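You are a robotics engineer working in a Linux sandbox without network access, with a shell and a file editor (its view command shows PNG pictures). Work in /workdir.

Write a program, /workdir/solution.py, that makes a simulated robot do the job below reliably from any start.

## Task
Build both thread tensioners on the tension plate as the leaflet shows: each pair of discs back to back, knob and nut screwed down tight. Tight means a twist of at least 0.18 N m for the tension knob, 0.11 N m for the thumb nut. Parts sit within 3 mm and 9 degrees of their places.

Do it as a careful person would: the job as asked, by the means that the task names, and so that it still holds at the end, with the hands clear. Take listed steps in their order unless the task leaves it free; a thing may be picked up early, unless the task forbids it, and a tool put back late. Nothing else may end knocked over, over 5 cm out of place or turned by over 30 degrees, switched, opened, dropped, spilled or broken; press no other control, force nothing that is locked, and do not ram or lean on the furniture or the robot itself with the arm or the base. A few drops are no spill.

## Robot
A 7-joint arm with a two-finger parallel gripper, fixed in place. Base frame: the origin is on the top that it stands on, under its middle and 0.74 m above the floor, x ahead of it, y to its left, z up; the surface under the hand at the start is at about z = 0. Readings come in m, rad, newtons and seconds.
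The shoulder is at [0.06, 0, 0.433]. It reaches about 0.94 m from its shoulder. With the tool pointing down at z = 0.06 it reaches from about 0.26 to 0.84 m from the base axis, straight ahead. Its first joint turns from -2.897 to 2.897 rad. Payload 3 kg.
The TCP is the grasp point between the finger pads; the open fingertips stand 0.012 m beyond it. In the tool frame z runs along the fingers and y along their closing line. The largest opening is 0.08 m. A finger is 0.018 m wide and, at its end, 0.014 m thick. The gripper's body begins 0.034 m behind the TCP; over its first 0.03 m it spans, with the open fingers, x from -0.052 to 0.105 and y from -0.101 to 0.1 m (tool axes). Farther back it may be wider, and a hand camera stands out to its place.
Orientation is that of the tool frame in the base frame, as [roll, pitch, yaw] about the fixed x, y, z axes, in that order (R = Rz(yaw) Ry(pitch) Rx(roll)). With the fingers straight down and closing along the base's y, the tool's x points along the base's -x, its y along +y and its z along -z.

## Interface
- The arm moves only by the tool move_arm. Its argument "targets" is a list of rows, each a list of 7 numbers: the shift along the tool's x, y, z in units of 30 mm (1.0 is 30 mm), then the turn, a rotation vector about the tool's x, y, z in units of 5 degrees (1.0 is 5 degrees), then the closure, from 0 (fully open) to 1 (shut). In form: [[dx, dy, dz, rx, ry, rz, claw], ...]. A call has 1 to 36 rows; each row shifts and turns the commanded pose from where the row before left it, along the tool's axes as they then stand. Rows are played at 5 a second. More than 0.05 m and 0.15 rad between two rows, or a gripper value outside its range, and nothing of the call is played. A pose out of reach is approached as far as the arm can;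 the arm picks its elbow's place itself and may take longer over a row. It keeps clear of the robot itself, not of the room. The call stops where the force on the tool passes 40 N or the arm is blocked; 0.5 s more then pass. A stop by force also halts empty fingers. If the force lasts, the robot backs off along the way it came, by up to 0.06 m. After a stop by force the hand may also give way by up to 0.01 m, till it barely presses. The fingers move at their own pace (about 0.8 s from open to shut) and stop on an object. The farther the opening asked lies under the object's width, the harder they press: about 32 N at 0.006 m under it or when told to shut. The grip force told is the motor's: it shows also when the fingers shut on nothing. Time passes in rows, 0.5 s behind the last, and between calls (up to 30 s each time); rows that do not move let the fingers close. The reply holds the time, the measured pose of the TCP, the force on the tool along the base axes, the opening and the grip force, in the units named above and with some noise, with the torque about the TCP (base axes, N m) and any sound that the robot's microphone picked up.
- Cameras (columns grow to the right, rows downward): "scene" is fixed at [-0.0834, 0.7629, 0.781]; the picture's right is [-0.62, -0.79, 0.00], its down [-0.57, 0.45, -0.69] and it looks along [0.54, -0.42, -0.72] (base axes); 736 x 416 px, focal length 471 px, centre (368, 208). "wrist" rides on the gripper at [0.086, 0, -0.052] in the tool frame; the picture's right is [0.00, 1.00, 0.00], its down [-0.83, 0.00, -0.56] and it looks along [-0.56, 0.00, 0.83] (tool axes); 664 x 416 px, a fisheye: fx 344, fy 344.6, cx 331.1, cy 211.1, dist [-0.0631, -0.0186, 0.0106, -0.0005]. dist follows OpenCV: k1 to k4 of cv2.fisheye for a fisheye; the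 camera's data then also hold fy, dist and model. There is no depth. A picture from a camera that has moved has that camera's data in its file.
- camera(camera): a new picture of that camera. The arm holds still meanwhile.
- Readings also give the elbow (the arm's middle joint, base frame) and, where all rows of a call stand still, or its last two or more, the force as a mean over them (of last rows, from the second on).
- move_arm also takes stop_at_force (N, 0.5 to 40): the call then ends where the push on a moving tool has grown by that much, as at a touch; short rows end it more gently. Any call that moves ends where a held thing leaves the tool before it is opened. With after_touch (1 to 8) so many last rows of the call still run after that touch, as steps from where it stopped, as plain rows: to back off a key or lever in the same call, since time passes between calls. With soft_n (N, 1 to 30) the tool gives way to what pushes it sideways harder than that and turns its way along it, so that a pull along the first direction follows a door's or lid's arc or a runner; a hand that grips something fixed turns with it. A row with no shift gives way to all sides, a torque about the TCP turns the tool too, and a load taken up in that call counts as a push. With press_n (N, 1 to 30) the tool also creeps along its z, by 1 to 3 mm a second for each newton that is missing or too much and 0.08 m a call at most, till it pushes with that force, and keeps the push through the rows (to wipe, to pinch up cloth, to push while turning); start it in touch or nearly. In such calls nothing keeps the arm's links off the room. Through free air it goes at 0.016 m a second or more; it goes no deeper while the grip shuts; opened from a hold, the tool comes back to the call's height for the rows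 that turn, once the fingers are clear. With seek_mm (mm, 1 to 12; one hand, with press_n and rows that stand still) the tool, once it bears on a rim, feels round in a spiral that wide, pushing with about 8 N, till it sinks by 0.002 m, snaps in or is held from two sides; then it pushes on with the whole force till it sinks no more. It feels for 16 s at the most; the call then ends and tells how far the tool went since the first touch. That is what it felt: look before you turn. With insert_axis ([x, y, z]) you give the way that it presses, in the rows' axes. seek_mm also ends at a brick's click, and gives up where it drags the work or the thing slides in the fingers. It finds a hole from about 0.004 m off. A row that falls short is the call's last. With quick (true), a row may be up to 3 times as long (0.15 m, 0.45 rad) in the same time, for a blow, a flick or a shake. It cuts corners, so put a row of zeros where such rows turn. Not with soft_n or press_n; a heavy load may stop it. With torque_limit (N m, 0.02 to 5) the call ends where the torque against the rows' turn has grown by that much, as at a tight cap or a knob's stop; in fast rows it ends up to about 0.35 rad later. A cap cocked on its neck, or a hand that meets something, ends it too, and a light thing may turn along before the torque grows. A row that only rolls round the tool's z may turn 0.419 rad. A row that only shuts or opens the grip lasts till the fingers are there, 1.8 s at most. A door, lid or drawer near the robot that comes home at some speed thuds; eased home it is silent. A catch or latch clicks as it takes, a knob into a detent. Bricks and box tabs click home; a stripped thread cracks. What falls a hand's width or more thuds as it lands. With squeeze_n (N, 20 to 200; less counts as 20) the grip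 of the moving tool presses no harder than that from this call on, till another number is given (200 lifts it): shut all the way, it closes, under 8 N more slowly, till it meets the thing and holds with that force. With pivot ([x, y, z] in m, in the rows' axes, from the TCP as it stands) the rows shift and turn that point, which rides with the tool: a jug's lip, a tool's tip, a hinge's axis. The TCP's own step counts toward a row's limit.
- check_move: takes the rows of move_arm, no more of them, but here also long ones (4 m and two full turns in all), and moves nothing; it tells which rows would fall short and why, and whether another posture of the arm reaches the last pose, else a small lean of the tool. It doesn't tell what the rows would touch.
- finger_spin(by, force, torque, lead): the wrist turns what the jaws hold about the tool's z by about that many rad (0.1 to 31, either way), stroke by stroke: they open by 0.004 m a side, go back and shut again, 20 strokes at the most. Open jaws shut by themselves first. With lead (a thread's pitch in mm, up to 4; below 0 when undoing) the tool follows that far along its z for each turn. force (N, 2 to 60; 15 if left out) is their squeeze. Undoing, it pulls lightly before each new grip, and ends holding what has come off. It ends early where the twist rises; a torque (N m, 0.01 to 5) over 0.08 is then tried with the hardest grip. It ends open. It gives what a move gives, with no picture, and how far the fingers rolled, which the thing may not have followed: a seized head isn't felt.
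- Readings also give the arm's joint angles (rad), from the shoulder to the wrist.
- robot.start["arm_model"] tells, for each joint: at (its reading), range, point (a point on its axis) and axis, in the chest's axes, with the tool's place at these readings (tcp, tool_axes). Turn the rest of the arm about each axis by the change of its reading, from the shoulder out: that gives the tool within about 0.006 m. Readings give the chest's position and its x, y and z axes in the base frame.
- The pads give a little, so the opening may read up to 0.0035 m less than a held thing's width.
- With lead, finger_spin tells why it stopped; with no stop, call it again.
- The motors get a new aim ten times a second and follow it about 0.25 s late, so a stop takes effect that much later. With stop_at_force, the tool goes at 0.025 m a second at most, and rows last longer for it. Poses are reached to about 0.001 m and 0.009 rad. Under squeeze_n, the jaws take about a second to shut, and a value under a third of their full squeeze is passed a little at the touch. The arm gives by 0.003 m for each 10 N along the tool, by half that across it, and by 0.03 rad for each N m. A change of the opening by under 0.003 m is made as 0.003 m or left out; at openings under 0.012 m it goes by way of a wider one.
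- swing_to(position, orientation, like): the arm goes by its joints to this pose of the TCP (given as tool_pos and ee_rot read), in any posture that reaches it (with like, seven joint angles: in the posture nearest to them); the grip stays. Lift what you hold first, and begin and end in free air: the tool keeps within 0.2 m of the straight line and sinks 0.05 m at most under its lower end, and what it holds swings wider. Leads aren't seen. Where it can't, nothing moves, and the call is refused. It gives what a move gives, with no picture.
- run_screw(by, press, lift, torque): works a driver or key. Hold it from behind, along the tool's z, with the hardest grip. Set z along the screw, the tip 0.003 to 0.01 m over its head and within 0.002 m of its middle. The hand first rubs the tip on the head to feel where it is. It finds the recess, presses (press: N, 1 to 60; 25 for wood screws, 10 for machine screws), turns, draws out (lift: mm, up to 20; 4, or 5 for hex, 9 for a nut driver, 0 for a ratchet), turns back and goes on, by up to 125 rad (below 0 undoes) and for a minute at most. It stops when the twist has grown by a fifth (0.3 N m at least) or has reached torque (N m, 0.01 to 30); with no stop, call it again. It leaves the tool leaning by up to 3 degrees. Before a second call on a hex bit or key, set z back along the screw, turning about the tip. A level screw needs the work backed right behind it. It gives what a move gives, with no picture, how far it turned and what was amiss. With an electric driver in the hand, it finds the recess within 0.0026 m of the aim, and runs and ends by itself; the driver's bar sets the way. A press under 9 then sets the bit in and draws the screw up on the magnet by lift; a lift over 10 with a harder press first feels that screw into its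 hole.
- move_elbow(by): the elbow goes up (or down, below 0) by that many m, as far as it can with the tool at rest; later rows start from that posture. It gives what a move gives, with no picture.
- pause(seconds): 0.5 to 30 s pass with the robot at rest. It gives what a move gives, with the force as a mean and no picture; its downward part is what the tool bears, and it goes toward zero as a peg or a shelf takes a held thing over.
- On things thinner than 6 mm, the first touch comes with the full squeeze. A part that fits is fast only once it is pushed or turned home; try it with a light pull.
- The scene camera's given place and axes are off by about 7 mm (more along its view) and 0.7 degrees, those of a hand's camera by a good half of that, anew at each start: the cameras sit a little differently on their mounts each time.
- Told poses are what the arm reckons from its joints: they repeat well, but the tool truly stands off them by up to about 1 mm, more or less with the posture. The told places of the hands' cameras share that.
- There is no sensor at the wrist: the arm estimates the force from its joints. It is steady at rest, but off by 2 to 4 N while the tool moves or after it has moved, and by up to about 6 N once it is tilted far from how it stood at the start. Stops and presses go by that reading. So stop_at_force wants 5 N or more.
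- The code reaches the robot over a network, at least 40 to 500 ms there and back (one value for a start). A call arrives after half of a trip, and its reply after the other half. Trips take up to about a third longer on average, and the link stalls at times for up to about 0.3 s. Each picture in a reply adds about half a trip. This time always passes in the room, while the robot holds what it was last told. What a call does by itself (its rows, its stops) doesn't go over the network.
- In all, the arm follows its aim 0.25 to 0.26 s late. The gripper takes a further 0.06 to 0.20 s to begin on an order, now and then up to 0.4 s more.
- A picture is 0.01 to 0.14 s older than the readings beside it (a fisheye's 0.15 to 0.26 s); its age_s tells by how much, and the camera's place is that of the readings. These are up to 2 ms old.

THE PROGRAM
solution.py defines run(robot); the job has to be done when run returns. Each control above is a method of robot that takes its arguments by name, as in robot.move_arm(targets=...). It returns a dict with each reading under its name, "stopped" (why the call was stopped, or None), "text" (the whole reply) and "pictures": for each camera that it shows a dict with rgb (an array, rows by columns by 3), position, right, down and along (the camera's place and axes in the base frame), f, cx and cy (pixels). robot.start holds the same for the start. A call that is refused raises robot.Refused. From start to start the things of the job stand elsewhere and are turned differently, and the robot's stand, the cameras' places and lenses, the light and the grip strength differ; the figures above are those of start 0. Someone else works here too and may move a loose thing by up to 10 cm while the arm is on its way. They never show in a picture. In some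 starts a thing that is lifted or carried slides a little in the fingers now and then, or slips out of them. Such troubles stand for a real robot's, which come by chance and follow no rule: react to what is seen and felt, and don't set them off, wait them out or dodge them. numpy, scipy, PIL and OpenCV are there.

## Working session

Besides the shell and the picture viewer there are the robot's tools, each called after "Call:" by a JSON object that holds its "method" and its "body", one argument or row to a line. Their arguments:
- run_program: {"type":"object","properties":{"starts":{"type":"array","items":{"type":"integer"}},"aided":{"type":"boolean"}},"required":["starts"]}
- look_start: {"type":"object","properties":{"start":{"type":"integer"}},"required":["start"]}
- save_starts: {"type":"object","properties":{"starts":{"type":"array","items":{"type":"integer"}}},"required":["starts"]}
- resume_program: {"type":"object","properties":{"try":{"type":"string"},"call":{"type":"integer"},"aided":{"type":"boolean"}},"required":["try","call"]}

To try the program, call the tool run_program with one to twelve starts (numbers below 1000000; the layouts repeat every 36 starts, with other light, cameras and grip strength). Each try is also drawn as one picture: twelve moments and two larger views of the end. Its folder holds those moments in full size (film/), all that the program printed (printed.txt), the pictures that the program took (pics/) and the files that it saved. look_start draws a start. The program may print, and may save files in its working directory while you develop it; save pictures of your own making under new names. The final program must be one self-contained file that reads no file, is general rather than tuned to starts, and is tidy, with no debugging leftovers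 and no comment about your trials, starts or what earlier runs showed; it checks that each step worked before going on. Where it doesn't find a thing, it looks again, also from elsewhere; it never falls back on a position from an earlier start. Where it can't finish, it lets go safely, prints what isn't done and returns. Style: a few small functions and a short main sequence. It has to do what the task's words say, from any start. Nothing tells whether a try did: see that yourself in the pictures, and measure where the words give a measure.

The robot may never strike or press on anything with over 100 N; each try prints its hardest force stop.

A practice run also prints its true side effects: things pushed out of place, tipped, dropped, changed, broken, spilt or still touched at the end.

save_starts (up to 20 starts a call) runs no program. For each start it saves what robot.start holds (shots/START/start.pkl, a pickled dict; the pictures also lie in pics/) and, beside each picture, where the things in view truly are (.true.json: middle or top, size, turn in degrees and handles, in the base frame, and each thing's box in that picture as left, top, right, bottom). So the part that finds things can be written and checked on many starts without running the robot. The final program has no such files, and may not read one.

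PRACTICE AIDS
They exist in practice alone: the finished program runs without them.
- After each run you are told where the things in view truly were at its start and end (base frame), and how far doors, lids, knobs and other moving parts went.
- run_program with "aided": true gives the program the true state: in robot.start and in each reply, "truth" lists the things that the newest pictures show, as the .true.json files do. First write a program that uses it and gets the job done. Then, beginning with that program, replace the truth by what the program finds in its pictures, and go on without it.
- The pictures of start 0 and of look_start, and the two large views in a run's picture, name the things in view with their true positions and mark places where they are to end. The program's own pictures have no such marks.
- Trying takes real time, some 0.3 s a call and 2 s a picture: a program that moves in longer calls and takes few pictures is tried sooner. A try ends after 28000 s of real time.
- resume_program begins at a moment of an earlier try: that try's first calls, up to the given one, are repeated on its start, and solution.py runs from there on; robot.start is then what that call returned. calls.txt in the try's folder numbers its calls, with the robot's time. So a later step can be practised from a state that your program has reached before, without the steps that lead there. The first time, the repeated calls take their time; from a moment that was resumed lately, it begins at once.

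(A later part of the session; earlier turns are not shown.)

```bash
cd /workdir && cat src/h_hand.py
```

```text
# ---------------------------------------------------------------- planning the handling
# A hold gives a part's centre and axis in the tool's axes, and the pose in which it was taken.
# A way is a pose, the shift that backs the tool out of it, and the posture at the end of that shift.

Hold = namedtuple("Hold", "kind centre axis pose")
Way = namedtuple("Way", "pose back joints")


def in_hand(pose, part):
    return Hold(part.kind, (part.centre - pose[:3]) @ axes_of(pose), part.axis @ axes_of(pose), pose)


def in_room(pose, hold):
    return Part(hold.kind, pose[:3] + axes_of(pose) @ hold.centre, axes_of(pose) @ hold.axis, 0)


def grip_width(hold):
    return hold.kind.band if abs(hold.axis[1]) > 0.7 else 2 * hold.kind.radius


def slanting(pose):
    return HOVER * unit(UP - axes_of(pose)[:, 2])


def skimming(pose):
    return 0.012 * UP - 0.14 * unit(axes_of(pose)[:, 2] * [1, 1, 0])


def ways(arm, poses, costs, width, back=slanting, gap=CLEAR):
    """The ways to those poses that the hand can get to and open in, the best first."""
    balls = hand_balls(width + LEEWAY)
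    costs = costs + sum(2 * (abs(poses - pose).max(1) < 0.012) for pose in arm.unreached)
    for index, joints in arm.ranked(poses, costs, gap, balls) if len(poses) else []:
        pose, out = poses[index], back(poses[index])
        above = postures(shifted(pose, out)[None])[0]
        change = np.nan_to_num(abs(above - joints).max(1), nan=np.inf)
        path = np.linspace(pose[:3], pose[:3] + out, 8)
        gaps = arm.room.clearance(path, np.tile(axes_of(pose), (8, 1, 1)), balls)
        if change.min() < 0.4 and gaps.min() > gap and gaps[-1] > 0.004:
            yield Way(pose, out, above[change.argmin()])


def grasps(arm, part, endwise=False, skew=0, gap=CLEAR):
    """The ways to take a part across its band, or a lying one by its ends. The jaws square a skew."""
    spin, pitch, aside, depth = lattice(HEADINGS, GRIP_PITCHES, np.linspace(-0.009, 0.009, 7),
                                        np.linspace(0.006, 0.015, 7)).T
    axis = -part.axis if upside_down(part.axis) else part.axis
    lean = heading_of(axis) if axis[2] < 0.999 else arm.room.plate[2]
    turns = Rotation.from_euler("ZY", [lean + skew, 0 if endwise else np.arccos(axis[2])])
    turns = turns * Rotation.from_euler("ZY", np.c_[spin, pitch])
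    axes = turns.as_matrix() @ FINGERS_DOWN
    fair = (abs(axes[:, 2, 1]) < 0.27) & (axes[:, 2, 2] < -0.55) & (abs(np.sin(spin)) >= 0.99 * endwise)
    if endwise:
        fair &= depth < 0.012 + 0.45 * part.kind.radius
    else:
        fair &= (abs(aside) < 0.007) & (depth < 0.011) & (abs(aside) + depth < 0.017 - 4 * part.kind.taper)
    places = part.centre - axes[:, :, 0] * aside[:, None] - axes[:, :, 2] * depth[:, None]
    poses = np.c_[places[fair], turns[fair].as_euler("ZYX")] if fair.any() else np.zeros((0, 6))
    costs = 2e4 * aside ** 2 + 7e4 * (depth - 0.006) ** 2 + 3 * ((abs(pitch) > 0.9) & (abs(pitch) < 1.25))
    costs = costs[fair] + abs(poses[:, 4:]) @ [1.5, 4]
    back = (lambda _: HOVER * UP) if part.kind.pegged else slanting
    return ways(arm, poses, costs, part.kind.band if endwise else 2 * part.kind.radius, back, gap)


def placings(hold, centres, headings, pitch, roll=0):
    """Poses that put the held part's centre at each of the centres, with each of the headings."""
    poses = np.array([[*centre, heading, pitch, roll] for centre in centres for heading in headings]).reshape(-1, 6)
    poses[:, :3] -= axes_of(poses) @ hold.centre
    return poses


def upright_pitch(hold):
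    return np.arctan2(hold.axis[0], -hold.axis[2])


def seat(post, kind):
    """The height of a part's centre in the finished stack."""
    below = post.stack[:post.stack.index(kind)]
    return BOSS_Z + sum(other.mouths[1] - other.mouths[0] for other in below) - kind.mouths[0]


def entry(room, post, pose, hold):
    """The tool's place at which the held part's hole meets the post's tip."""
    return room.tip(post) - axes_of(pose) @ (hold.centre + hold.kind.mouths[0] * hold.axis)


def mountings(post, arm, hold):
    """The ways to put the held part on its post. What is screwed has to be in line with the tool."""
    kind, room = hold.kind, arm.room
    if kind.hub and (hold.axis[2] > -0.998 or abs(hold.centre[0]) > 0.002):
        return []
    lowest = seat(post, kind)
    heights = [lowest] if kind.hub else np.arange(lowest + 0.003, post.top - kind.mouths[0] - 0.01, 0.002)
    poses = placings(hold, lattice(*room.tip(post)[:2, None], heights), room.plate[2] + HEADINGS, upright_pitch(hold))
    return ways(arm, poses, 30 * poses[:, 2], grip_width(hold),
                lambda pose: (post.top + 0.036 - in_room(pose, hold).centre[2]) * UP)


def free_spots(room):
    """A few open spots on the table, in easy reach."""
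    spots = to_world(room.plate, lattice(np.arange(-0.3, 0.31, 0.05), np.arange(-0.25, 0.11, 0.05), [0]))
    slabs = [from_slab(board, BOARD_HALF, 1, spots) + 0.02 for board in room.boards]
    space = np.minimum.reduce([*slabs, from_slab(room.plate, PLINTH_HALF, 1, spots),
                               room.from_things(spots), room.from_tall(spots, 0) - 0.08])
    return spots[np.argsort(abs(apart(spots, SHOULDER) - 0.45) - 4 * np.minimum(space, 0.1))[:3]]


def standings(arm, hold):
    """The ways to stand the held part upright on the table or, where the hand needs height, on the plate."""
    room = arm.room
    spots = np.vstack([free_spots(room), to_world(room.plate, [-0.005, -0.02, SHEET_Z])])
    poses = placings(hold, spots + (0.0005 - hold.kind.bottom) * UP, room.plate[2] + HEADINGS, upright_pitch(hold))
    return ways(arm, poses, 30 * poses[:, 2], grip_width(hold))


def layings(arm, hold):
    """The ways to lay the held part down where the hand can take it again at a slant."""
    axis = in_room(hold.pose, hold).axis
    slants = np.array([[*spot[:2], 0.02, heading, 0.85, 0] for spot in free_spots(arm.room) for heading in HEADINGS])
    for index, _ in arm.ranked(slants, np.zeros(len(slants)), 0.002, hand_balls(OPEN))[:6]:
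        centre = np.r_[slants[index, :2], reach_down(hold.kind, axis) + 0.0007]
        poses = placings(hold, [centre], [hold.pose[3] + slants[index, 3] - heading_of(axis)], *hold.pose[4:])
        yield from ways(arm, poses, np.zeros(1), grip_width(hold))


def tippings(arm, hold):
    """The ways to set the held part down at a tilt from which it gets nearer to upright."""
    level = upright_pitch(hold)
    tilts = np.radians([100, 103, 106] if upside_down(in_room(hold.pose, hold).axis) else [50])
    for rise, tilt in product((0.001, 0.005), tilts):
        centres = free_spots(arm.room) + (reach_down(hold.kind, axis_of(tilt, 0)) + rise) * UP
        poses = placings(hold, centres, HEADINGS, level - np.copysign(tilt, level))
        yield from ways(arm, poses, np.zeros(len(poses)), grip_width(hold), skimming if flat(hold.kind) else slanting)


def varied(choices):
    """The first few ways that differ in how the tool is turned."""
    found = {}
    for way in choices:
        found.setdefault(tuple(way.pose[3:].round(2)), way)
        if len(found) == 8:
            break
    return list(found.values())


def serving(goal, arm, part, choices):
    """Those ways to take a part after which the goal can be reached."""
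    usable = {}
    for way in choices:
        hold = in_hand(way.pose, part)
        key = round(hold.axis[0], 2), round(hold.axis[2], 2), round(hold.centre[0], 3)
        if key not in usable:
            usable[key] = any(goal(arm, hold))
        if usable[key]:
            yield way


def plan(arm, part, post):
    """How to take a part so as to mount it, or else to put it where it is easier to take.

    Gives some ways to take it, the part with the axis that they count on, and the goal, if there is any.
    """
    down, over = lying(part.axis), upside_down(part.axis)
    ends = [part, part._replace(axis=-part.axis)] if down and part.kind.either_way else [part]
    if over or down and flat(part.kind):
        options = [(tippings, False, 0, gap) for gap in (CLEAR, -1.5 * CLEAR)]
    else:
        options = [(partial(mountings, post),)] * bool(post) + [(standings,)] * down
    options += [(layings if down or over else standings, endwise, skew, gap) for gap in (CLEAR, -CLEAR)
                for skew in (0, 0.09, -0.09, 0.3, -0.3, 0.45, -0.45) for endwise in (False, True)[:1 + down]]
    for (goal, *manner), end in product(options, ends):
        found = varied(serving(goal, arm, end, grasps(arm, end, *manner)))
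        if found:
            return found, end, goal
    return [], part, None


# ---------------------------------------------------------------- handling the parts

def hover(arm, choices):
    """Goes to the start of the first way that the arm can follow, and gives that way."""
    for way in varied(choices):
        if arm.go(way.joints) and arm.can_shift(-way.back):
            arm.way = way
            return way
        arm.unreached.append(way.pose)
    raise Trouble("the hand cannot get there")


def back_out(arm, step=0.015, touch=None):
    """Leaves by the way that the hand came; tells whether something held it back."""
    way = arm.way
    held_back = way is not None and arm.shift(way.pose[:3] + way.back - arm.pose[:3], step, touch=touch)
    if not held_back:
        arm.way = None
    return held_back


def holding(arm):
    pressing = arm.opening == 0 and arm.state["grasp_force"] > 5
    return arm.hold and pressing and -0.0037 < arm.state["width"] - grip_width(arm.hold) < 0.0015


def check_grip(arm):
    if not holding(arm):
        raise Trouble(f"the {arm.hold.kind.name} is not between the fingers")


def let_go(arm):
    kind, spot = in_room(arm.pose, arm.hold)[:2]
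    arm.room.last_seen[kind] = np.r_[spot[:2], arm.room.floor(spot) + 0.01]
    arm.jaws(max(grip_width(arm.hold), arm.state["width"] * (arm.opening == 0)) + LEEWAY)
    arm.hold = None
    back_out(arm)


def look_again(arm, part):
    """The part as measured with one more picture, if it has not been moved."""
    view = arm.picture()
    if not well_seen(view, arm.room, part.centre + part.kind.radius * lattice([-0.5, 0.5], [-0.5, 0.5], [0])).all():
        return part
    now = Matcher(part.kind, part.centre, [view], arm.white).refine(part, freedoms(part)[:2])
    if now.score < 0.6 * part.score - 0.11 or apart(now.centre, part.centre) > 0.003:
        raise Trouble(f"the {part.kind.name} is no longer where it was")
    return Matcher(part.kind, part.centre, [*part.views, view], arm.white).refine(part, freedoms(part))


def take(arm, choices, part):
    """Takes a part and lifts it."""
    arm.jaws(grip_width(in_hand(choices[0].pose, part)) + LEEWAY)
    way = hover(arm, choices)
    now = look_again(arm, part)
    arm.way = way._replace(pose=shifted(way.pose, now.centre - part.centre))
    place = arm.way.pose[:3]
    legs = ((place + 0.3 * way.back, 0.004), (place, 0.0015))
    if not any(arm.shift(stop - arm.pose[:3], step, touch=9) for stop, step in legs):
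        arm.settle(place)
    if np.linalg.norm(arm.pose[:3] - place) > 0.003:
        arm.unreached.append(way.pose)
        raise Trouble(f"the fingers met something at the {part.kind.name}")
    hold = in_hand(arm.pose, now)
    squared = [0, 1, 0] if abs(hold.axis[1]) > 0.7 else [1, 0, 1]
    arm.hold = hold._replace(centre=hold.centre * [1, 0, 1], axis=unit(hold.axis * squared))
    arm.jaws(0)
    check_grip(arm)
    if back_out(arm, 0.005, touch=15):
        let_go(arm)
        raise Trouble(f"the {part.kind.name} did not come up")
    check_grip(arm)


def put_aside(arm, choices):
    """Puts the held part down and measures it there; it has most likely stayed as it was left."""
    way = hover(arm, choices)
    left = in_room(way.pose, arm.hold)
    arm.shift(way.pose[:3] - arm.pose[:3], 0.003, touch=7)
    let_go(arm)
    found = inspect(arm, left.centre, [left.kind], [])
    stayed = Matcher(left.kind, left.centre, found.views, arm.white).refine(left, freedoms(left))
    part = best_first([found, stayed._replace(score=stayed.score + 0.1, views=found.views)])[0]
    if part.score > FAIR:
        arm.room.loose[part.kind] = part


def tip_over(arm, choices):
    """Lets the held part go on its side. A flat one is let go on the move, so that it trips over its rim."""
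    way, kind = hover(arm, choices), arm.hold.kind
    arm.shift(-way.back, 0.004, touch=9)
    if flat(kind):
        arm.room.last_seen[kind] = way.pose[:3] + 0.4 * way.back * [1, 1, -1]
        arm.toss(way.back, grip_width(arm.hold) + 2 * LEEWAY)
        arm.hold = arm.way = None
    else:
        let_go(arm)


def nudge(arm, spots, by):
    """Sets the shut fingertips lightly at one of the spots and moves them along the table from there."""
    arm.jaws(0)
    poses = np.array([[*spot + 0.012 * UP, heading, pitch, 0]
                      for spot in spots for heading in HEADINGS for pitch in (0, 0.3, 0.6)])
    way = hover(arm, ways(arm, poses, 5 * poses[:, 4] + 30 * apart(poses, spots[0]), 0))
    arm.shift(way.pose[:3] - arm.pose[:3], 0.004, touch=7)
    arm.shift(-0.007 * UP, 0.0007, touch=6)
    arm.shift(by - 0.001 * UP, 0.003, touch=14)
    arm.way = way._replace(pose=arm.pose)
    back_out(arm)


def draw_out(arm, part):
    """Draws a flat part out of a corner under the fingertips; tells whether it is such a part."""
    if not flat(part.kind):
        return False
    room, steps = arm.room, 0.015 * axis_of(*lattice([np.pi / 2], HEADINGS).T)
    spots = part.centre + np.array([steps, 2 * steps, 3 * steps])
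    space = np.min([room.from_things(spots)] + [from_slab(*slab[:2], 1, spots) for slab in room.slabs()], 0)
    step = steps[space.sum(0).argmax()]
    nudge(arm, [part.centre + reach_down(part.kind, -part.axis) * UP], 3 * step)
    room.last_seen[part.kind] = part.centre + 2 * step
    return True


def ease_leaflet(arm, part):
    """Eases one end of the leaflet back, only once, if it keeps the arm from a part; tells whether it did."""
    room, footing = arm.room, arm.room.leaflet
    side = np.sign(to_local(footing, part.centre)[0])
    push = to_world([0, 0, footing[2]], [0, 0.08, 0])
    slide = np.r_[0.52 * push[:2], 0.165 * side]
    room.leaflet = footing + 1.3 * slide
    helps = not room.eased and any(grasps(arm, part))
    room.leaflet = footing
    if helps:
        room.eased = True
        nudge(arm, to_world(footing, lattice([0.2 * side, 0.19 * side], [-0.018], [0.012])), push)
        room.leaflet = footing + slide
        room.leaflet = refit_leaflet([face_leaflet(arm, room.leaflet)], room.leaflet)
    return helps


def slip_on(arm, post):
    """Slips the held part over the post, feeling for the hole if it misses."""
    tip = entry(arm.room, post, arm.pose, arm.hold)
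    above = 0.002
    for aim in tip + to_world([0, 0, arm.pose[3]], FEELERS):
        arm.settle(aim + above * UP)
        blocked = arm.shift(-(above + 0.007) * UP, 0.0015, touch=7)
        check_grip(arm)
        if not blocked:
            arm.shift(np.r_[aim[:2], arm.way.pose[2]] - arm.pose[:3], 0.004, touch=10)
            return
        above = max(above, arm.pose[2] + 0.0015 - tip[2])
        arm.shift((tip[2] + above - arm.pose[2]) * UP)
    raise Trouble(f"the {arm.hold.kind.name} does not go over the post")


def set_on(arm, post):
    """Sets the held knob or nut on the post's tip, also if it has slid down in the fingers."""
    arm.settle(entry(arm.room, post, arm.pose, arm.hold) + 0.008 * UP)
    if not arm.shift(-0.014 * UP, 0.001, touch=7):
        raise Trouble(f"the {arm.hold.kind.name} did not meet the post")


def feel_on_post(arm, post, kind):
    """Shuts the fingers where a knob or nut would be if it sat loose on its post."""
    hold = Hold(kind, 0.006 * UP, -UP, None)
    arm.jaws(grip_width(hold) + LEEWAY)
    way = hover(arm, mountings(post, arm, hold))
    arm.shift(way.pose[:3] + 0.003 * UP - arm.pose[:3], 0.004, touch=9)
    arm.hold = hold._replace(pose=arm.pose)
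    arm.jaws(0)


def tighten(arm, post):
    for _ in range(5):
        arm.state = arm.robot.finger_spin(by=25, force=15, lead=post.lead, torque=post.torque)
        arm.opening = arm.state["width"]
        if "torque" in (arm.state["stopped"] or ""):
            return
    raise Trouble(f"the {arm.hold.kind.name} does not get tight")


def change(before, after, part):
    """How much the place of a part differs between two pictures, their exposure aside."""
    angle, share, level = lattice(HEADINGS, np.linspace(0.55, 1, 4), np.linspace(-0.5, 0.5, 5)).T
    radius = share * part.kind.radius
    points = part.centre + np.c_[radius * np.cos(angle), radius * np.sin(angle), level * part.kind.band]
    old, new = (sample(cv2.GaussianBlur(view.tint, (0, 0), 1.5), view.pixels(points)) for view in (before, after))
    return np.linalg.norm(new - old - np.median(after.tint - before.tint, (0, 1)), axis=1).mean()


def standing_proud(view, part, white):
    """How far above its place a picture shows a part."""
    shifts = lattice(*[[-0.0005, 0, 0.0005]] * 2, np.arange(-0.004, 0.01, 0.0005))
    return shifts[Matcher(part.kind, part.centre, [view], white).scores(part.centre + shifts, UP).argmax(), 2]


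def confirm(arm, post, kind, least_change):
    """Counts a part as mounted if it has turned up on its seat; a knob or nut has to be all the way down."""
    room, (before, joints) = arm.room, arm.lookout
    part = Part(kind, np.r_[room.tip(post)[:2], seat(post, kind)], UP, 1)
    arm.jaws(OPEN)
    if not arm.go(joints):
        raise Trouble("there is no clear way to look at the post")
    after = arm.picture()
    proud = kind.hub and standing_proud(after, part, arm.white) > 0.003
    if change(before, after, part) > least_change and not proud:
        room.mounted[kind], arm.lookout = part, (after, joints)
    return kind in room.mounted


def finish(arm, post):
    """Leaves the held part on its post, screwed down tight if it has a thread."""
    kind = arm.hold.kind
    if kind.hub:
        check_grip(arm)
        tighten(arm, post)
    let_go(arm)
    if not confirm(arm, post, kind, FAIR_CHANGE):
        raise Trouble(f"the {kind.name} is not down on its seat")


def finish_fallen(arm, post, kind):
    """Finishes a part that has fallen onto its post; tells whether it was there."""
    if not kind.hub:
        return confirm(arm, post, kind, SURE_CHANGE)
    feel_on_post(arm, post, kind)
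    if holding(arm):
        finish(arm, post)
    else:
        let_go(arm)
    return kind in arm.room.mounted


def advance(arm, post, kind, mount):
    """Brings a part one step nearer to its place; without mount, only to where it is easy to take."""
    room = arm.room
    if kind in room.last_seen and apart(room.last_seen[kind], room.tip(post)) < 0.007:
        if finish_fallen(arm, post, kind):
            return
        del room.last_seen[kind]
    search(arm, [kind])
    if kind not in room.loose:
        raise Missing(f"the {kind.name} is not to be seen")
    part = room.loose.pop(kind)
    room.last_seen[kind] = part.centre
    covers = any(apart(other.centre, part.centre) < other.kind.radius + kind.radius for other in room.loose.values())
    choices, end, goal = plan(arm, part, None if covers and not mount else post)
    if goal is None:
        if not (ease_leaflet(arm, part) or draw_out(arm, part)):
            raise Trouble(f"there is no way to take the {kind.name}")
    elif goal in (standings, layings, tippings):
        take(arm, choices, end)
        (tip_over if goal is tippings else put_aside)(arm, goal(arm, arm.hold))
    elif mount:
        take(arm, choices, end)
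        hover(arm, goal(arm, arm.hold))
        (set_on if kind.hub else slip_on)(arm, post)
        finish(arm, post)
    else:
        room.loose[kind] = part


def recover(arm):
    """Puts down what is still held and gets the hand clear."""
    if holding(arm):
        with suppress(Trouble):
            back_out(arm)
            put_aside(arm, chain(standings(arm, arm.hold), layings(arm, arm.hold)))
    if arm.opening == 0 and arm.state["width"] > 0.002:
        arm.shift(-arm.pose[2] * UP, 0.015, touch=7)
    if arm.hold:
        let_go(arm)
    back_out(arm)


def handle(arm, post, kind, mount=True):
    """Mounts a part or only makes it easy to take, trying anew after a setback; tells whether that worked."""
    for _ in range(TRIES if mount else 2):
        try:
            advance(arm, post, kind, mount)
            if kind in arm.room.mounted or not mount:
                return True
        except (Trouble, arm.robot.Refused) as trouble:
            print(f"Setback with the {kind.name}: {trouble}")
            with suppress(Trouble, arm.robot.Refused):
                recover(arm)
            if isinstance(trouble, Missing):
                break
    return False


def build(arm, post):
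    """Mounts a post's parts in their order; each is checked from where the bare post was looked at."""
    arm.lookout = arm.look_at(arm.room.tip(post), 0.14, elevation=0.8), arm.joints
    for kind in post.stack:
        if not handle(arm, post, kind):
            break


def run(robot):
    arm = Arm(robot)
    try:
        arm.shift(max(0.38 - arm.pose[2], 0) * UP)
        measure_plate(arm)
        search(arm, KINDS)
        for post, kind in ((MAIN, RING), (MAIN, KNOB), (PRE, NUT)):
            handle(arm, post, kind, mount=False)
        for post in (MAIN, PRE):
            build(arm, post)
        arm.shift(max(0.22 - arm.pose[2], 0) * UP)
    except (Trouble, robot.Refused) as trouble:
        print(f"Giving up: {trouble}")
    missing = [kind.name for kind in KINDS if kind not in arm.room.mounted]
    print(f"Not done: {', '.join(missing)}." if missing else "Both tensioners are built and tight.")
```

```bash
cd /workdir && cat src/a_geom.py src/d_parts.py src/g_stock.py
```

```text
"""Builds the two thread tensioners on the tension plate in the leaflet's order."""
from collections import namedtuple
from contextlib import suppress
from functools import lru_cache, partial, reduce
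from itertools import chain, product

import cv2
import numpy as np
from scipy.optimize import least_squares, minimize
from scipy.sparse.csgraph import shortest_path
from scipy.spatial.transform import Rotation

# ---------------------------------------------------------------- the kit and the robot (m, rad)

SHEET_Z, SHEET_HALF = 0.028, np.array([0.0847, 0.0378])
PLINTH_Z, PLINTH_HALF = 0.025, np.array([0.100, 0.048])
TABS_Z, TABS_HALF = 0.005, np.array([0.122, 0.012])
BOARD_Z, BOARD_HALF = 0.008, np.array([0.100, 0.065])
LEAFLET_HALF, LEAFLET_TOP, LEAFLET_LEAN, STRUT_HALF = 0.21, 0.265, 0.136, 0.15
WALL_BEHIND_PLATE = 0.49

BOSS_Z, CHAMFER, GUIDE_TOP = 0.040, 0.0011, [-0.005, 0.026, 0.056]
PEG_SEAT, PEG_TOP, PEG_ROWS = 0.018, 0.024, ([-0.07, 0, 0.07], [-0.035, 0.035])
WOOD_HUE = np.array([0.2, -0.06])

# Lengths along a part's axis count from the middle of its band. The mouths are the ends of its bore.
# A hue is log(red / blue) and log(red * blue / green ** 2); wall tells how well the band's side shows.
Kind = namedtuple("Kind", "name radius band bottom top bore mouths hue wall ribs hub taper either_way pegged",
                  defaults=(1, None, 0, 0, False, False))
STEEL, BRASS, PALE = (0, 0), (1.14, -0.66), (0.05, -0.02)
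FELT = Kind("felt washer", 0.0102, 0.005, -0.0025, 0.0025, 0.0047, (-0.0025, 0.0025), (0.85, 0.95), 0.8,
            either_way=True, pegged=True)
LARGE_DOME = Kind("lower large disc", 0.018, 0.003, -0.0015, 0.0045, 0.0047, (0.0025, 0.0045), STEEL, 0.15, pegged=True)
LARGE_DISH = Kind("upper large disc", 0.018, 0.003, -0.0045, 0.0015, 0.0047, (-0.0045, -0.0025), STEEL, 0.15, pegged=True)
SMALL_DOME = LARGE_DOME._replace(name="lower small disc", radius=0.013, bore=0.0037, hue=BRASS)
SMALL_DISH = LARGE_DISH._replace(name="upper small disc", radius=0.013, bore=0.0037, hue=BRASS)
COLLAR = Kind("pressure collar", 0.0102, 0.010, -0.005, 0.005, 0.0047, (-0.005, 0.005), (-0.05, 0.03), 0.6,
              either_way=True, pegged=True)
LARGE_SPRING = Kind("large spring", 0.007, 0.015, -0.0075, 0.0075, 0.0053, (-0.0075, 0.0075), STEEL,
                    ribs="around", either_way=True)
SMALL_SPRING = Kind("small spring", 0.0055, 0.024, -0.012, 0.012, 0.004, (-0.012, 0.012), STEEL,
                    ribs="around", either_way=True)
RING = Kind("scale ring", 0.0168, 0.009, -0.0045, 0.0075, 0.0047, (-0.0045, 0.0075), PALE, 0.6, "along")
KNOB = Kind("tension knob", 0.015, 0.0136, -0.0144, 0.0076, 0.0045, (-0.0144,), (-0.06, -0.16), 0.9, "along", 0.009, 0.0012)
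NUT = Kind("thumb nut", 0.0117, 0.010, -0.0127, 0.0053, 0.0035, (-0.0127,), PALE, 0.3, "along", 0.006)

# A post's lead is its thread's pitch in mm; its torque (N m) lies well above what the task calls tight.
Post = namedtuple("Post", "name along radius top boss_radius lead torque stack")
MAIN = Post("MAIN", 0.035, 0.0039, 0.0912, 0.0102, 1.25, 0.3,
            (FELT, LARGE_DOME, LARGE_DISH, COLLAR, LARGE_SPRING, RING, KNOB))
PRE = Post("PRE", -0.045, 0.0029, 0.0742, 0.0072, 1.0, 0.18, (SMALL_DOME, SMALL_DISH, SMALL_SPRING, NUT))
KINDS = MAIN.stack + PRE.stack

UP = np.array([0.0, 0.0, 1.0])
SHOULDER = np.array([0.06, 0.0, 0.433])
UPPER_ARM, FOREARM, HAND = np.array([[0.0825, 0, 0.316], [-0.0825, 0, 0.384], [-0.088, 0, 0.207]])
JOINTS_LOW = np.array([-2.8, -1.68, -2.8, 0.65, -2.8, -0.53, -3.58])
JOINTS_HIGH = np.array([2.8, 1.68, 2.8, 3.01, 2.8, 3.05, 2.01])
WRIST_SWINGS = np.array([0, *np.outer([0.15, 0.35, 0.6, 0.9, 1.3, 1.8, 2.3], [1, -1]).flat])
FOREARM_BALLS = np.array([[0, 0, 0, 0.065], [0, 0.075, 0, 0.07], [0, 0.085, -0.07, 0.055],
                          [0, 0.065, -0.14, 0.055], [0, 0.015, -0.22, 0.075], [0, 0, -0.33, 0.07]])
ELBOW_BALLS = np.array([[0, -0.055, 0, 0.07], [0, 0.055, 0, 0.07]])
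FINGERS_DOWN = np.diag([-1.0, 1.0, -1.0])
CAMERA_PLACE = np.array([0.0864, 0.0, -0.0519])
CAMERA_AXES = np.array([[0, 1, 0], [-0.8267, 0, -0.5626], [-0.5626, 0, 0.8267]]).T
OPEN = 0.08
PAD_HALF, PAD_THICK, PAD_START, PAD_END = 0.0085, 0.0093, -0.0057, 0.0096

FAIR, SURE = 0.31, 0.44                 # scores of a possible and of a certain match
FAIR_CHANGE, SURE_CHANGE = 0.08, 0.14   # the same for the change of tint that a newly mounted part makes
WINDOW = 320                            # side of the square of pixels in which a part is matched
HOVER, LEEWAY, CLEAR, TRIES = 0.037, 0.008, 0.0008, 10
HEADINGS = np.radians(np.arange(-180, 180, 15))
GRIP_PITCHES = np.radians([-105, -90, -75, -60, -45, -40, -36, -20, -10, 0, 10, 20, 30, 37, 44, 50, 70, 90, 105, 120])
FEELERS = 0.0013 * np.array([[0, 0, 0], [1, 0, 0], [-1, 0, 0], [0.5, 0.9, 0], [-0.5, 0.9, 0], [-0.5, -0.9, 0],
                             [0.5, -0.9, 0], [2, 0, 0], [-2, 0, 0], [3, 0, 0], [-3, 0, 0]])


class Trouble(Exception):
    """A step did not work."""


class Missing(Trouble):
    """A part is nowhere to be seen."""


# ---------------------------------------------------------------- geometry
# A pose is [x, y, z, heading, pitch, roll]. The hand camera looks along the heading, and a
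# positive pitch raises it. A footing is [x, y, yaw] on the table.

def unit(v):
    return v / (np.linalg.norm(v, axis=-1, keepdims=True) + 1e-12)


def apart(a, b):
    return np.linalg.norm(a[..., :2] - b[..., :2], axis=-1)


def heading_of(v):
    return np.arctan2(v[1], v[0])


def axes_of(pose):
    return Rotation.from_euler("ZYX", np.asarray(pose)[..., 3:]).as_matrix() @ FINGERS_DOWN


def pose_from(place, axes):
    return np.r_[place, Rotation.from_matrix(axes @ FINGERS_DOWN).as_euler("ZYX")]


def shifted(pose, shift):
    return pose + np.r_[shift, 0, 0, 0]


def to_world(footing, points):
    return Rotation.from_euler("z", footing[2]).apply(points) + [footing[0], footing[1], 0]


def to_local(footing, points):
    return (points - [footing[0], footing[1], 0]) @ Rotation.from_euler("z", footing[2]).as_matrix()


def box_distance(points, low, high):
    out = np.maximum(low - points, points - high)
    return np.linalg.norm(np.maximum(out, 0), axis=-1) + np.minimum(out.max(-1), 0)


def from_slab(footing, half, top, points):
    return box_distance(to_local(footing, points), [*-half, -1], [*half, top])


def lattice(*ranges):
    return np.stack(np.meshgrid(*ranges, indexing="ij"), -1).reshape(-1, len(ranges))


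# ---------------------------------------------------------------- finding the parts
# A part's centre is the middle of the band that the fingers take; its axis points up once mounted.

Part = namedtuple("Part", "kind centre axis score views", defaults=[()])


def best_first(parts):
    return sorted(parts, key=lambda part: -part.score)


def axis_of(tilt, heading):
    return np.stack([np.sin(tilt) * np.cos(heading), np.sin(tilt) * np.sin(heading), np.cos(tilt)], -1)


def reach_down(kind, axis):
    """How far a part with this axis reaches below its centre."""
    rims = [(kind.band / 2, kind.radius), (-kind.band / 2, kind.radius),
            (kind.top, kind.bore), (kind.bottom, kind.hub or kind.bore)]
    return max(radius * np.hypot(*axis[:2]) - along * axis[2] for along, radius in rims)


def flat(kind):
    return kind.band < 0.6 * kind.radius


def lying(axis):
    return bool(abs(axis[2]) < 0.2)


def upside_down(axis):
    return bool(axis[2] < -0.5)


def leaning(axis):
    return abs(axis[2]) < 0.999 and not lying(axis)


def oddness(kind, centre, axis):
    """What is taken off the score of an unusual way to rest. A lying nut mirrors the table and gets a bonus."""
    if leaning(axis):
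        return {NUT: 0, KNOB: 0.03, RING: 0.03}.get(kind, 0.15)
    if kind is NUT and lying(axis) and centre[2] < PLINTH_Z:
        return -0.08
    return 0.015 * (axis[2] < 0.9) + 0.1 * (kind.pegged and abs(centre[2] + kind.mouths[0] - PEG_SEAT) > 0.001)


def rests(kind):
    """The ways a part may have come to rest, as its axis and the heights of its centre above the floor."""
    if kind.pegged:
        yield UP, [PEG_SEAT - BOARD_Z - kind.mouths[0]]
    for axis in (UP,) if kind.either_way else (UP, -UP):
        yield axis, [reach_down(kind, axis)]
    if flat(kind):
        for axis in axis_of(*lattice([0.25, 0.55], np.radians(np.arange(0, 360, 36))).T):
            yield axis, np.arange(-0.0025, 0.011, 0.0025) + reach_down(kind, axis)
    headings = np.arange(0, 180 if kind.either_way else 360, 15)
    for axis in axis_of(*np.radians(lattice([90, 55] if kind.hub else [90], headings)).T):
        yield axis, [reach_down(kind, axis)]


def freedoms(part):
    """The small changes [shift, change of axis] that a resting part allows."""
    axis, propped = part.axis, leaning(part.axis) and flat(part.kind)
    shifts = np.c_[np.diag([0.001, 0.001, 0.001 if propped else 0.0001]), np.zeros((3, 3))]
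    if abs(axis[2]) > 0.999:
        return shifts
    aside = unit(np.cross(UP, axis))
    turns = [0.08 * aside, (0.08 if propped else 0.03) * np.cross(axis, aside)]
    return np.vstack([shifts, np.c_[np.zeros((2, 3)), turns]])


def cues(tint, kind, white):
    """Layers that tell how the look changes away from the kind's, how edges run and how alike the look is."""
    def slopes(image):
        return np.stack([cv2.Sobel(image, -1, dx, 1 - dx) / 8 for dx in (1, 0)], -1)

    x, y = np.moveaxis(slopes(cv2.GaussianBlur(tint, (0, 0), 0.8) * np.float32([1, 0.8, 0.5])), -1, 0)
    edges = cv2.GaussianBlur(np.stack([x * x - y * y, 2 * x * y, x * x + y * y], -1).sum(2), (0, 0), 1.0)
    contrast = np.sqrt(edges[..., 2]) + 1e-6
    off = np.linalg.norm(cv2.GaussianBlur(tint[..., 1:], (0, 0), 1.0) - np.float32(white + kind.hue), axis=-1)
    off /= np.float32(np.linalg.norm(WOOD_HUE - kind.hue))
    if kind.ribs == "around":
        off = 0.5 * np.minimum(off, 1.5) + 0.6 / (1 + (cv2.GaussianBlur(contrast, (0, 0), 1.5) / 0.04) ** 2)
    rise = slopes(off)
    rise /= np.hypot(np.linalg.norm(rise, axis=-1, keepdims=True), 0.1)
    edges = edges[..., :2] / (contrast * (contrast + 0.025))[..., None]
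    return np.dstack([rise, edges, 1 - 2 * np.clip(off - 0.2, 0, 0.8)])


def pattern(view, kind, centre, axis):
    """Pixel offsets from the part's centre, and the weights that the cues have there."""
    rims = cylinder(view.place, centre - axis * kind.band / 2, centre + axis * kind.band / 2, kind.radius, 16, kind.taper)
    facing = unit(view.place - centre) @ axis
    u = unit(np.cross(np.cross(axis, view.place - centre), axis))
    v = np.cross(axis, u)
    rims[1][:, :3] -= 0.0006 * u
    around, front = np.linspace(0, 6, 12), np.linspace(-0.9, 0.9, 7)
    wall, face = (kind.wall, 1) if abs(axis[2]) > 0.5 else (1, kind.wall)
    smooth = abs(facing) if kind.ribs == "around" else wall
    pieces = [(rims[0], wall, smooth), (rims[1], wall, wall), (rims[2], face, face),
              (rims[3], 1 - kind.wall, 1 - kind.wall / 2)]
    if kind.hub and facing < 0.6:
        hub = cylinder(view.place, centre + axis * kind.bottom, centre - axis * kind.band / 2, kind.hub, 10)
        pieces += [(hub[i], 0.3, 1) for i in ((0, 1) if facing > 0 else (0, 2, 3))]
    if facing < -0.4 or facing > 0.4 and not kind.hub:
        mouth = centre + axis * kind.mouths[int(facing > 0)]
        pieces.append((arc(mouth, kind.bore * u, kind.bore * v, around), 0, 1))
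    if kind.ribs:
        steps = np.linspace(-0.4, 0.4, 8) if kind.ribs == "around" else (-0.25, 0, 0.25)
        ribs = np.vstack([arc(centre + axis * kind.band * k, kind.radius * u, kind.radius * v, front) for k in steps])
        ribs[:, 3:] = axis if kind.ribs == "along" else ribs[:, 3:]
        pieces.append((ribs, 0, 1 - facing ** 2))
    uv, normal = drawn(view, np.vstack([piece[0] for piece in pieces]))
    border, edge = np.vstack([np.tile(piece[1:], (len(piece[0]), 1)) for piece in pieces]).T
    offsets = uv - view.pixels(centre)
    normal *= np.sign((normal * offsets).sum(1, keepdims=True))
    (x, y), border, edge, rim = normal.T, border / border.sum(), edge / edge.sum(), border > 0
    weights = np.c_[0.25 * border * x, 0.25 * border * y, 0.5 * edge * (x * x - y * y), edge * x * y, 0 * x]
    alike = np.outer(border[rim], [0, 0, 0, 0, 1])
    return (np.vstack([offsets, 0.7 * offsets[rim], (offsets + 7 * normal)[rim]]),
            np.vstack([weights, 0.15 * alike, -0.1 * alike]).astype(np.float32))


class Matcher:
    """Tells where near a spot a part of one kind fits some pictures best."""

    def __init__(self, kind, spot, views, white):
        self.kind, self.views = kind, views
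        self.corners = [np.clip(view.pixels(spot) - WINDOW / 2, 0, view.size - WINDOW).astype(int) for view in views]
        self.layers = [cues(view.tint[y:y + WINDOW, x:x + WINDOW], kind, white)
                       for view, (x, y) in zip(views, self.corners)]

    def scores(self, centres, axis):
        """How well the part fits at each of some centres that lie close together."""
        total = 0
        for view, corner, layers in zip(self.views, self.corners, self.layers):
            offsets, weights = pattern(view, self.kind, centres.mean(0), axis)
            values = sample(layers, (view.pixels(centres) - corner)[:, None] + offsets)
            total += values.reshape(len(centres), -1) @ weights.ravel()
        return total / len(self.views)

    def rough(self, spot, room):
        """The best fit near the spot for each way of resting."""
        around = lattice(*[np.arange(-0.018, 0.0181, 0.0015)] * 2, [0])
        around = around[np.linalg.norm(around, axis=1) < 0.018] + spot
        around[:, 2] = room.floor(around)
        taken = room.from_things(around, pegs=False, least_score=SURE) < 0.002
        for axis, heights in rests(self.kind):
            centres = np.vstack([around + height * UP for height in heights])
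            scores = self.scores(centres, axis) - np.tile(taken, len(heights))
            centre = centres[scores.argmax()]
            yield Part(self.kind, centre, axis, scores.max() - oddness(self.kind, centre, axis))

    def refine(self, part, changes):
        """The best fit nearby, among blends of some changes [shift, change of axis]."""
        def placed(x):
            return part.centre + x @ changes[:, :3], unit(part.axis + x @ changes[:, 3:])

        def cost(x):
            centre, axis = placed(x)
            return 0.001 * x @ x - self.scores(centre[None], axis)[0]

        steps = np.vstack([np.zeros(len(changes)), np.eye(len(changes))])
        best = minimize(cost, steps[0], method="Nelder-Mead",
                        options={"initial_simplex": steps, "xatol": 0.05, "fatol": 1e-3})
        return Part(self.kind, *placed(best.x), -best.fun - oddness(*part[:3]))


def identify(views, white, kinds, spot, room):
    """The part that fits best near a spot."""
    matchers = {kind: Matcher(kind, spot, views, white) for kind in kinds}
    searches = {kind: matcher.rough(spot, room) for kind, matcher in matchers.items()}
    fits = best_first(next(search) for search in searches.values())
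    fits = best_first(fits + [other for fit in fits if fit.score > fits[0].score - 0.2 for other in searches[fit.kind]])
    return best_first(matchers[fit.kind].refine(fit, freedoms(fit))
                      for fit in fits[:8] if fit.score > fits[0].score - 0.15)[0]
# ---------------------------------------------------------------- keeping track of the parts

def strangeness(views, room, grid):
    """How much the colour at each place of a grid differs from that around it, long edges left out."""
    total = 1e-9
    for view in views:
        seen = well_seen(view, room, grid)
        tint = (sample(view.tint, view.pixels(grid)) - [4, 0, 0]) * [30, 100, 100]
        tint = np.clip(tint + 110, 0, 255).astype(np.uint8)
        weight = seen / np.linalg.norm(view.place - grid, axis=-1) ** 6
        total += np.dstack([tint - cv2.medianBlur(tint, 31).astype(float), seen]) * weight[..., None]
    off = cv2.GaussianBlur(total[..., :3] / total[..., 3:], (0, 0), 1.5)
    off[..., 1] -= np.clip(off[..., 1], 0, 40)
    strength = np.linalg.norm(off, axis=-1).astype(np.float32)
    strokes = [cv2.line(np.zeros((31, 31), np.uint8), (k, 0), (30 - k, 30), 1) for k in range(0, 31, 3)]
    return strength - np.max([cv2.morphologyEx(strength, cv2.MORPH_OPEN, np.ascontiguousarray(kernel))
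                              for stroke in strokes for kernel in (stroke, stroke.T)], 0)


def strange_spots(views, room):
    """Spots where a part may lie, the most striking first."""
    grid = floor_grid(room.plate, 0.56, 0.002, 0.012)[:, 110:-110]
    plinth = from_slab(room.plate, PLINTH_HALF, 1, grid)
    for board in room.boards:
        grid[from_slab(board, BOARD_HALF, 1, grid) < 0, 2] = PEG_SEAT
    grid[plinth < 0, 2] = SHEET_Z + 0.004
    cluttered = (plinth < 0.003) | (from_slab(room.plate, TABS_HALF, 1, grid) < 0.003) | (room.from_tall(grid) < 0.008)
    strength = strangeness(views, room, grid) * np.where(cluttered, 0.3, 1) * (apart(grid, SHOULDER) < 0.92)
    return grid[strength > 4][np.argsort(-strength[strength > 4])]


def inspect(arm, spot, kinds, pairs):
    """What lies at a spot, judged from a pair of close pictures, and from more if it lies oddly."""
    def shown(view):
        around = spot + lattice([-0.02, 0.02], [-0.02, 0.02], [0])
        return view.shows(around).all() and arm.room.in_sight(view.place, around).all()

    views = next((pair for at, pair in pairs if apart(at, spot) < 0.045 and all(map(shown, pair))
                  or apart(at, spot) < 0.02), None)
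    if views is None:
        first = arm.look_at(spot, 0.14, elevation=1.2)
        views = [first, arm.look_at(spot, 0.14, first.pose[3] + np.array([1.5, -1.5]), 0.95)]
        pairs.append((spot, views))
    part = identify(views, arm.white, kinds, spot, arm.room)
    if part.score > FAIR and (part.axis[2] < 0.999 or part.score < SURE):
        ends = heading_of(part.axis) + np.array([[0.4], [0.4 + np.pi]])
        views = views + [arm.look_at(part.centre, 0.13, heading, 0.85) for heading in ends]
        part = identify(views, arm.white, kinds, part.centre, arm.room)
    return part._replace(views=views)


def sift(arm, spots, wanted, patience):
    """Inspects the spots in turn, until the wanted kinds are found or so many spots have shown nothing sure."""
    room, pairs = arm.room, []
    while patience:
        sure = [part for part in room.loose.values() if part.score > SURE] + list(room.mounted.values())
        for part in sure:
            spots = spots[apart(spots, part.centre) > part.kind.radius + 0.009]
        kinds = [kind for kind in KINDS if all(kind is not part.kind for part in sure)]
        if not len(spots) or not set(wanted) & set(kinds):
            return
        patience -= 1
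        with suppress(Trouble):
            part = inspect(arm, spots[0], kinds, pairs)
            rivals = [other for other in room.loose.values() if other.kind is part.kind
                      or apart(other.centre, part.centre) < 0.8 * max(other.kind.radius, part.kind.radius)]
            if part.score > max([FAIR] + [other.score for other in rivals]):
                for other in rivals:
                    del room.loose[other.kind]
                room.loose[part.kind] = part
                patience += part.score > SURE
        spots = spots[apart(spots, spots[0]) > 0.015]


def search(arm, wanted):
    """Looks for the wanted kinds where they were last seen, then surveys the table ever more patiently."""
    room = arm.room
    sift(arm, np.reshape([room.last_seen[kind] for kind in wanted if kind in room.last_seen], (-1, 3)), wanted, 1)
    for patience in (8, 14, 25):
        if all(kind in room.loose for kind in wanted):
            return
        views = overview(arm)
        room.boards = find_boards(views, room.plate)
        sift(arm, strange_spots(views, room), wanted, patience)
```

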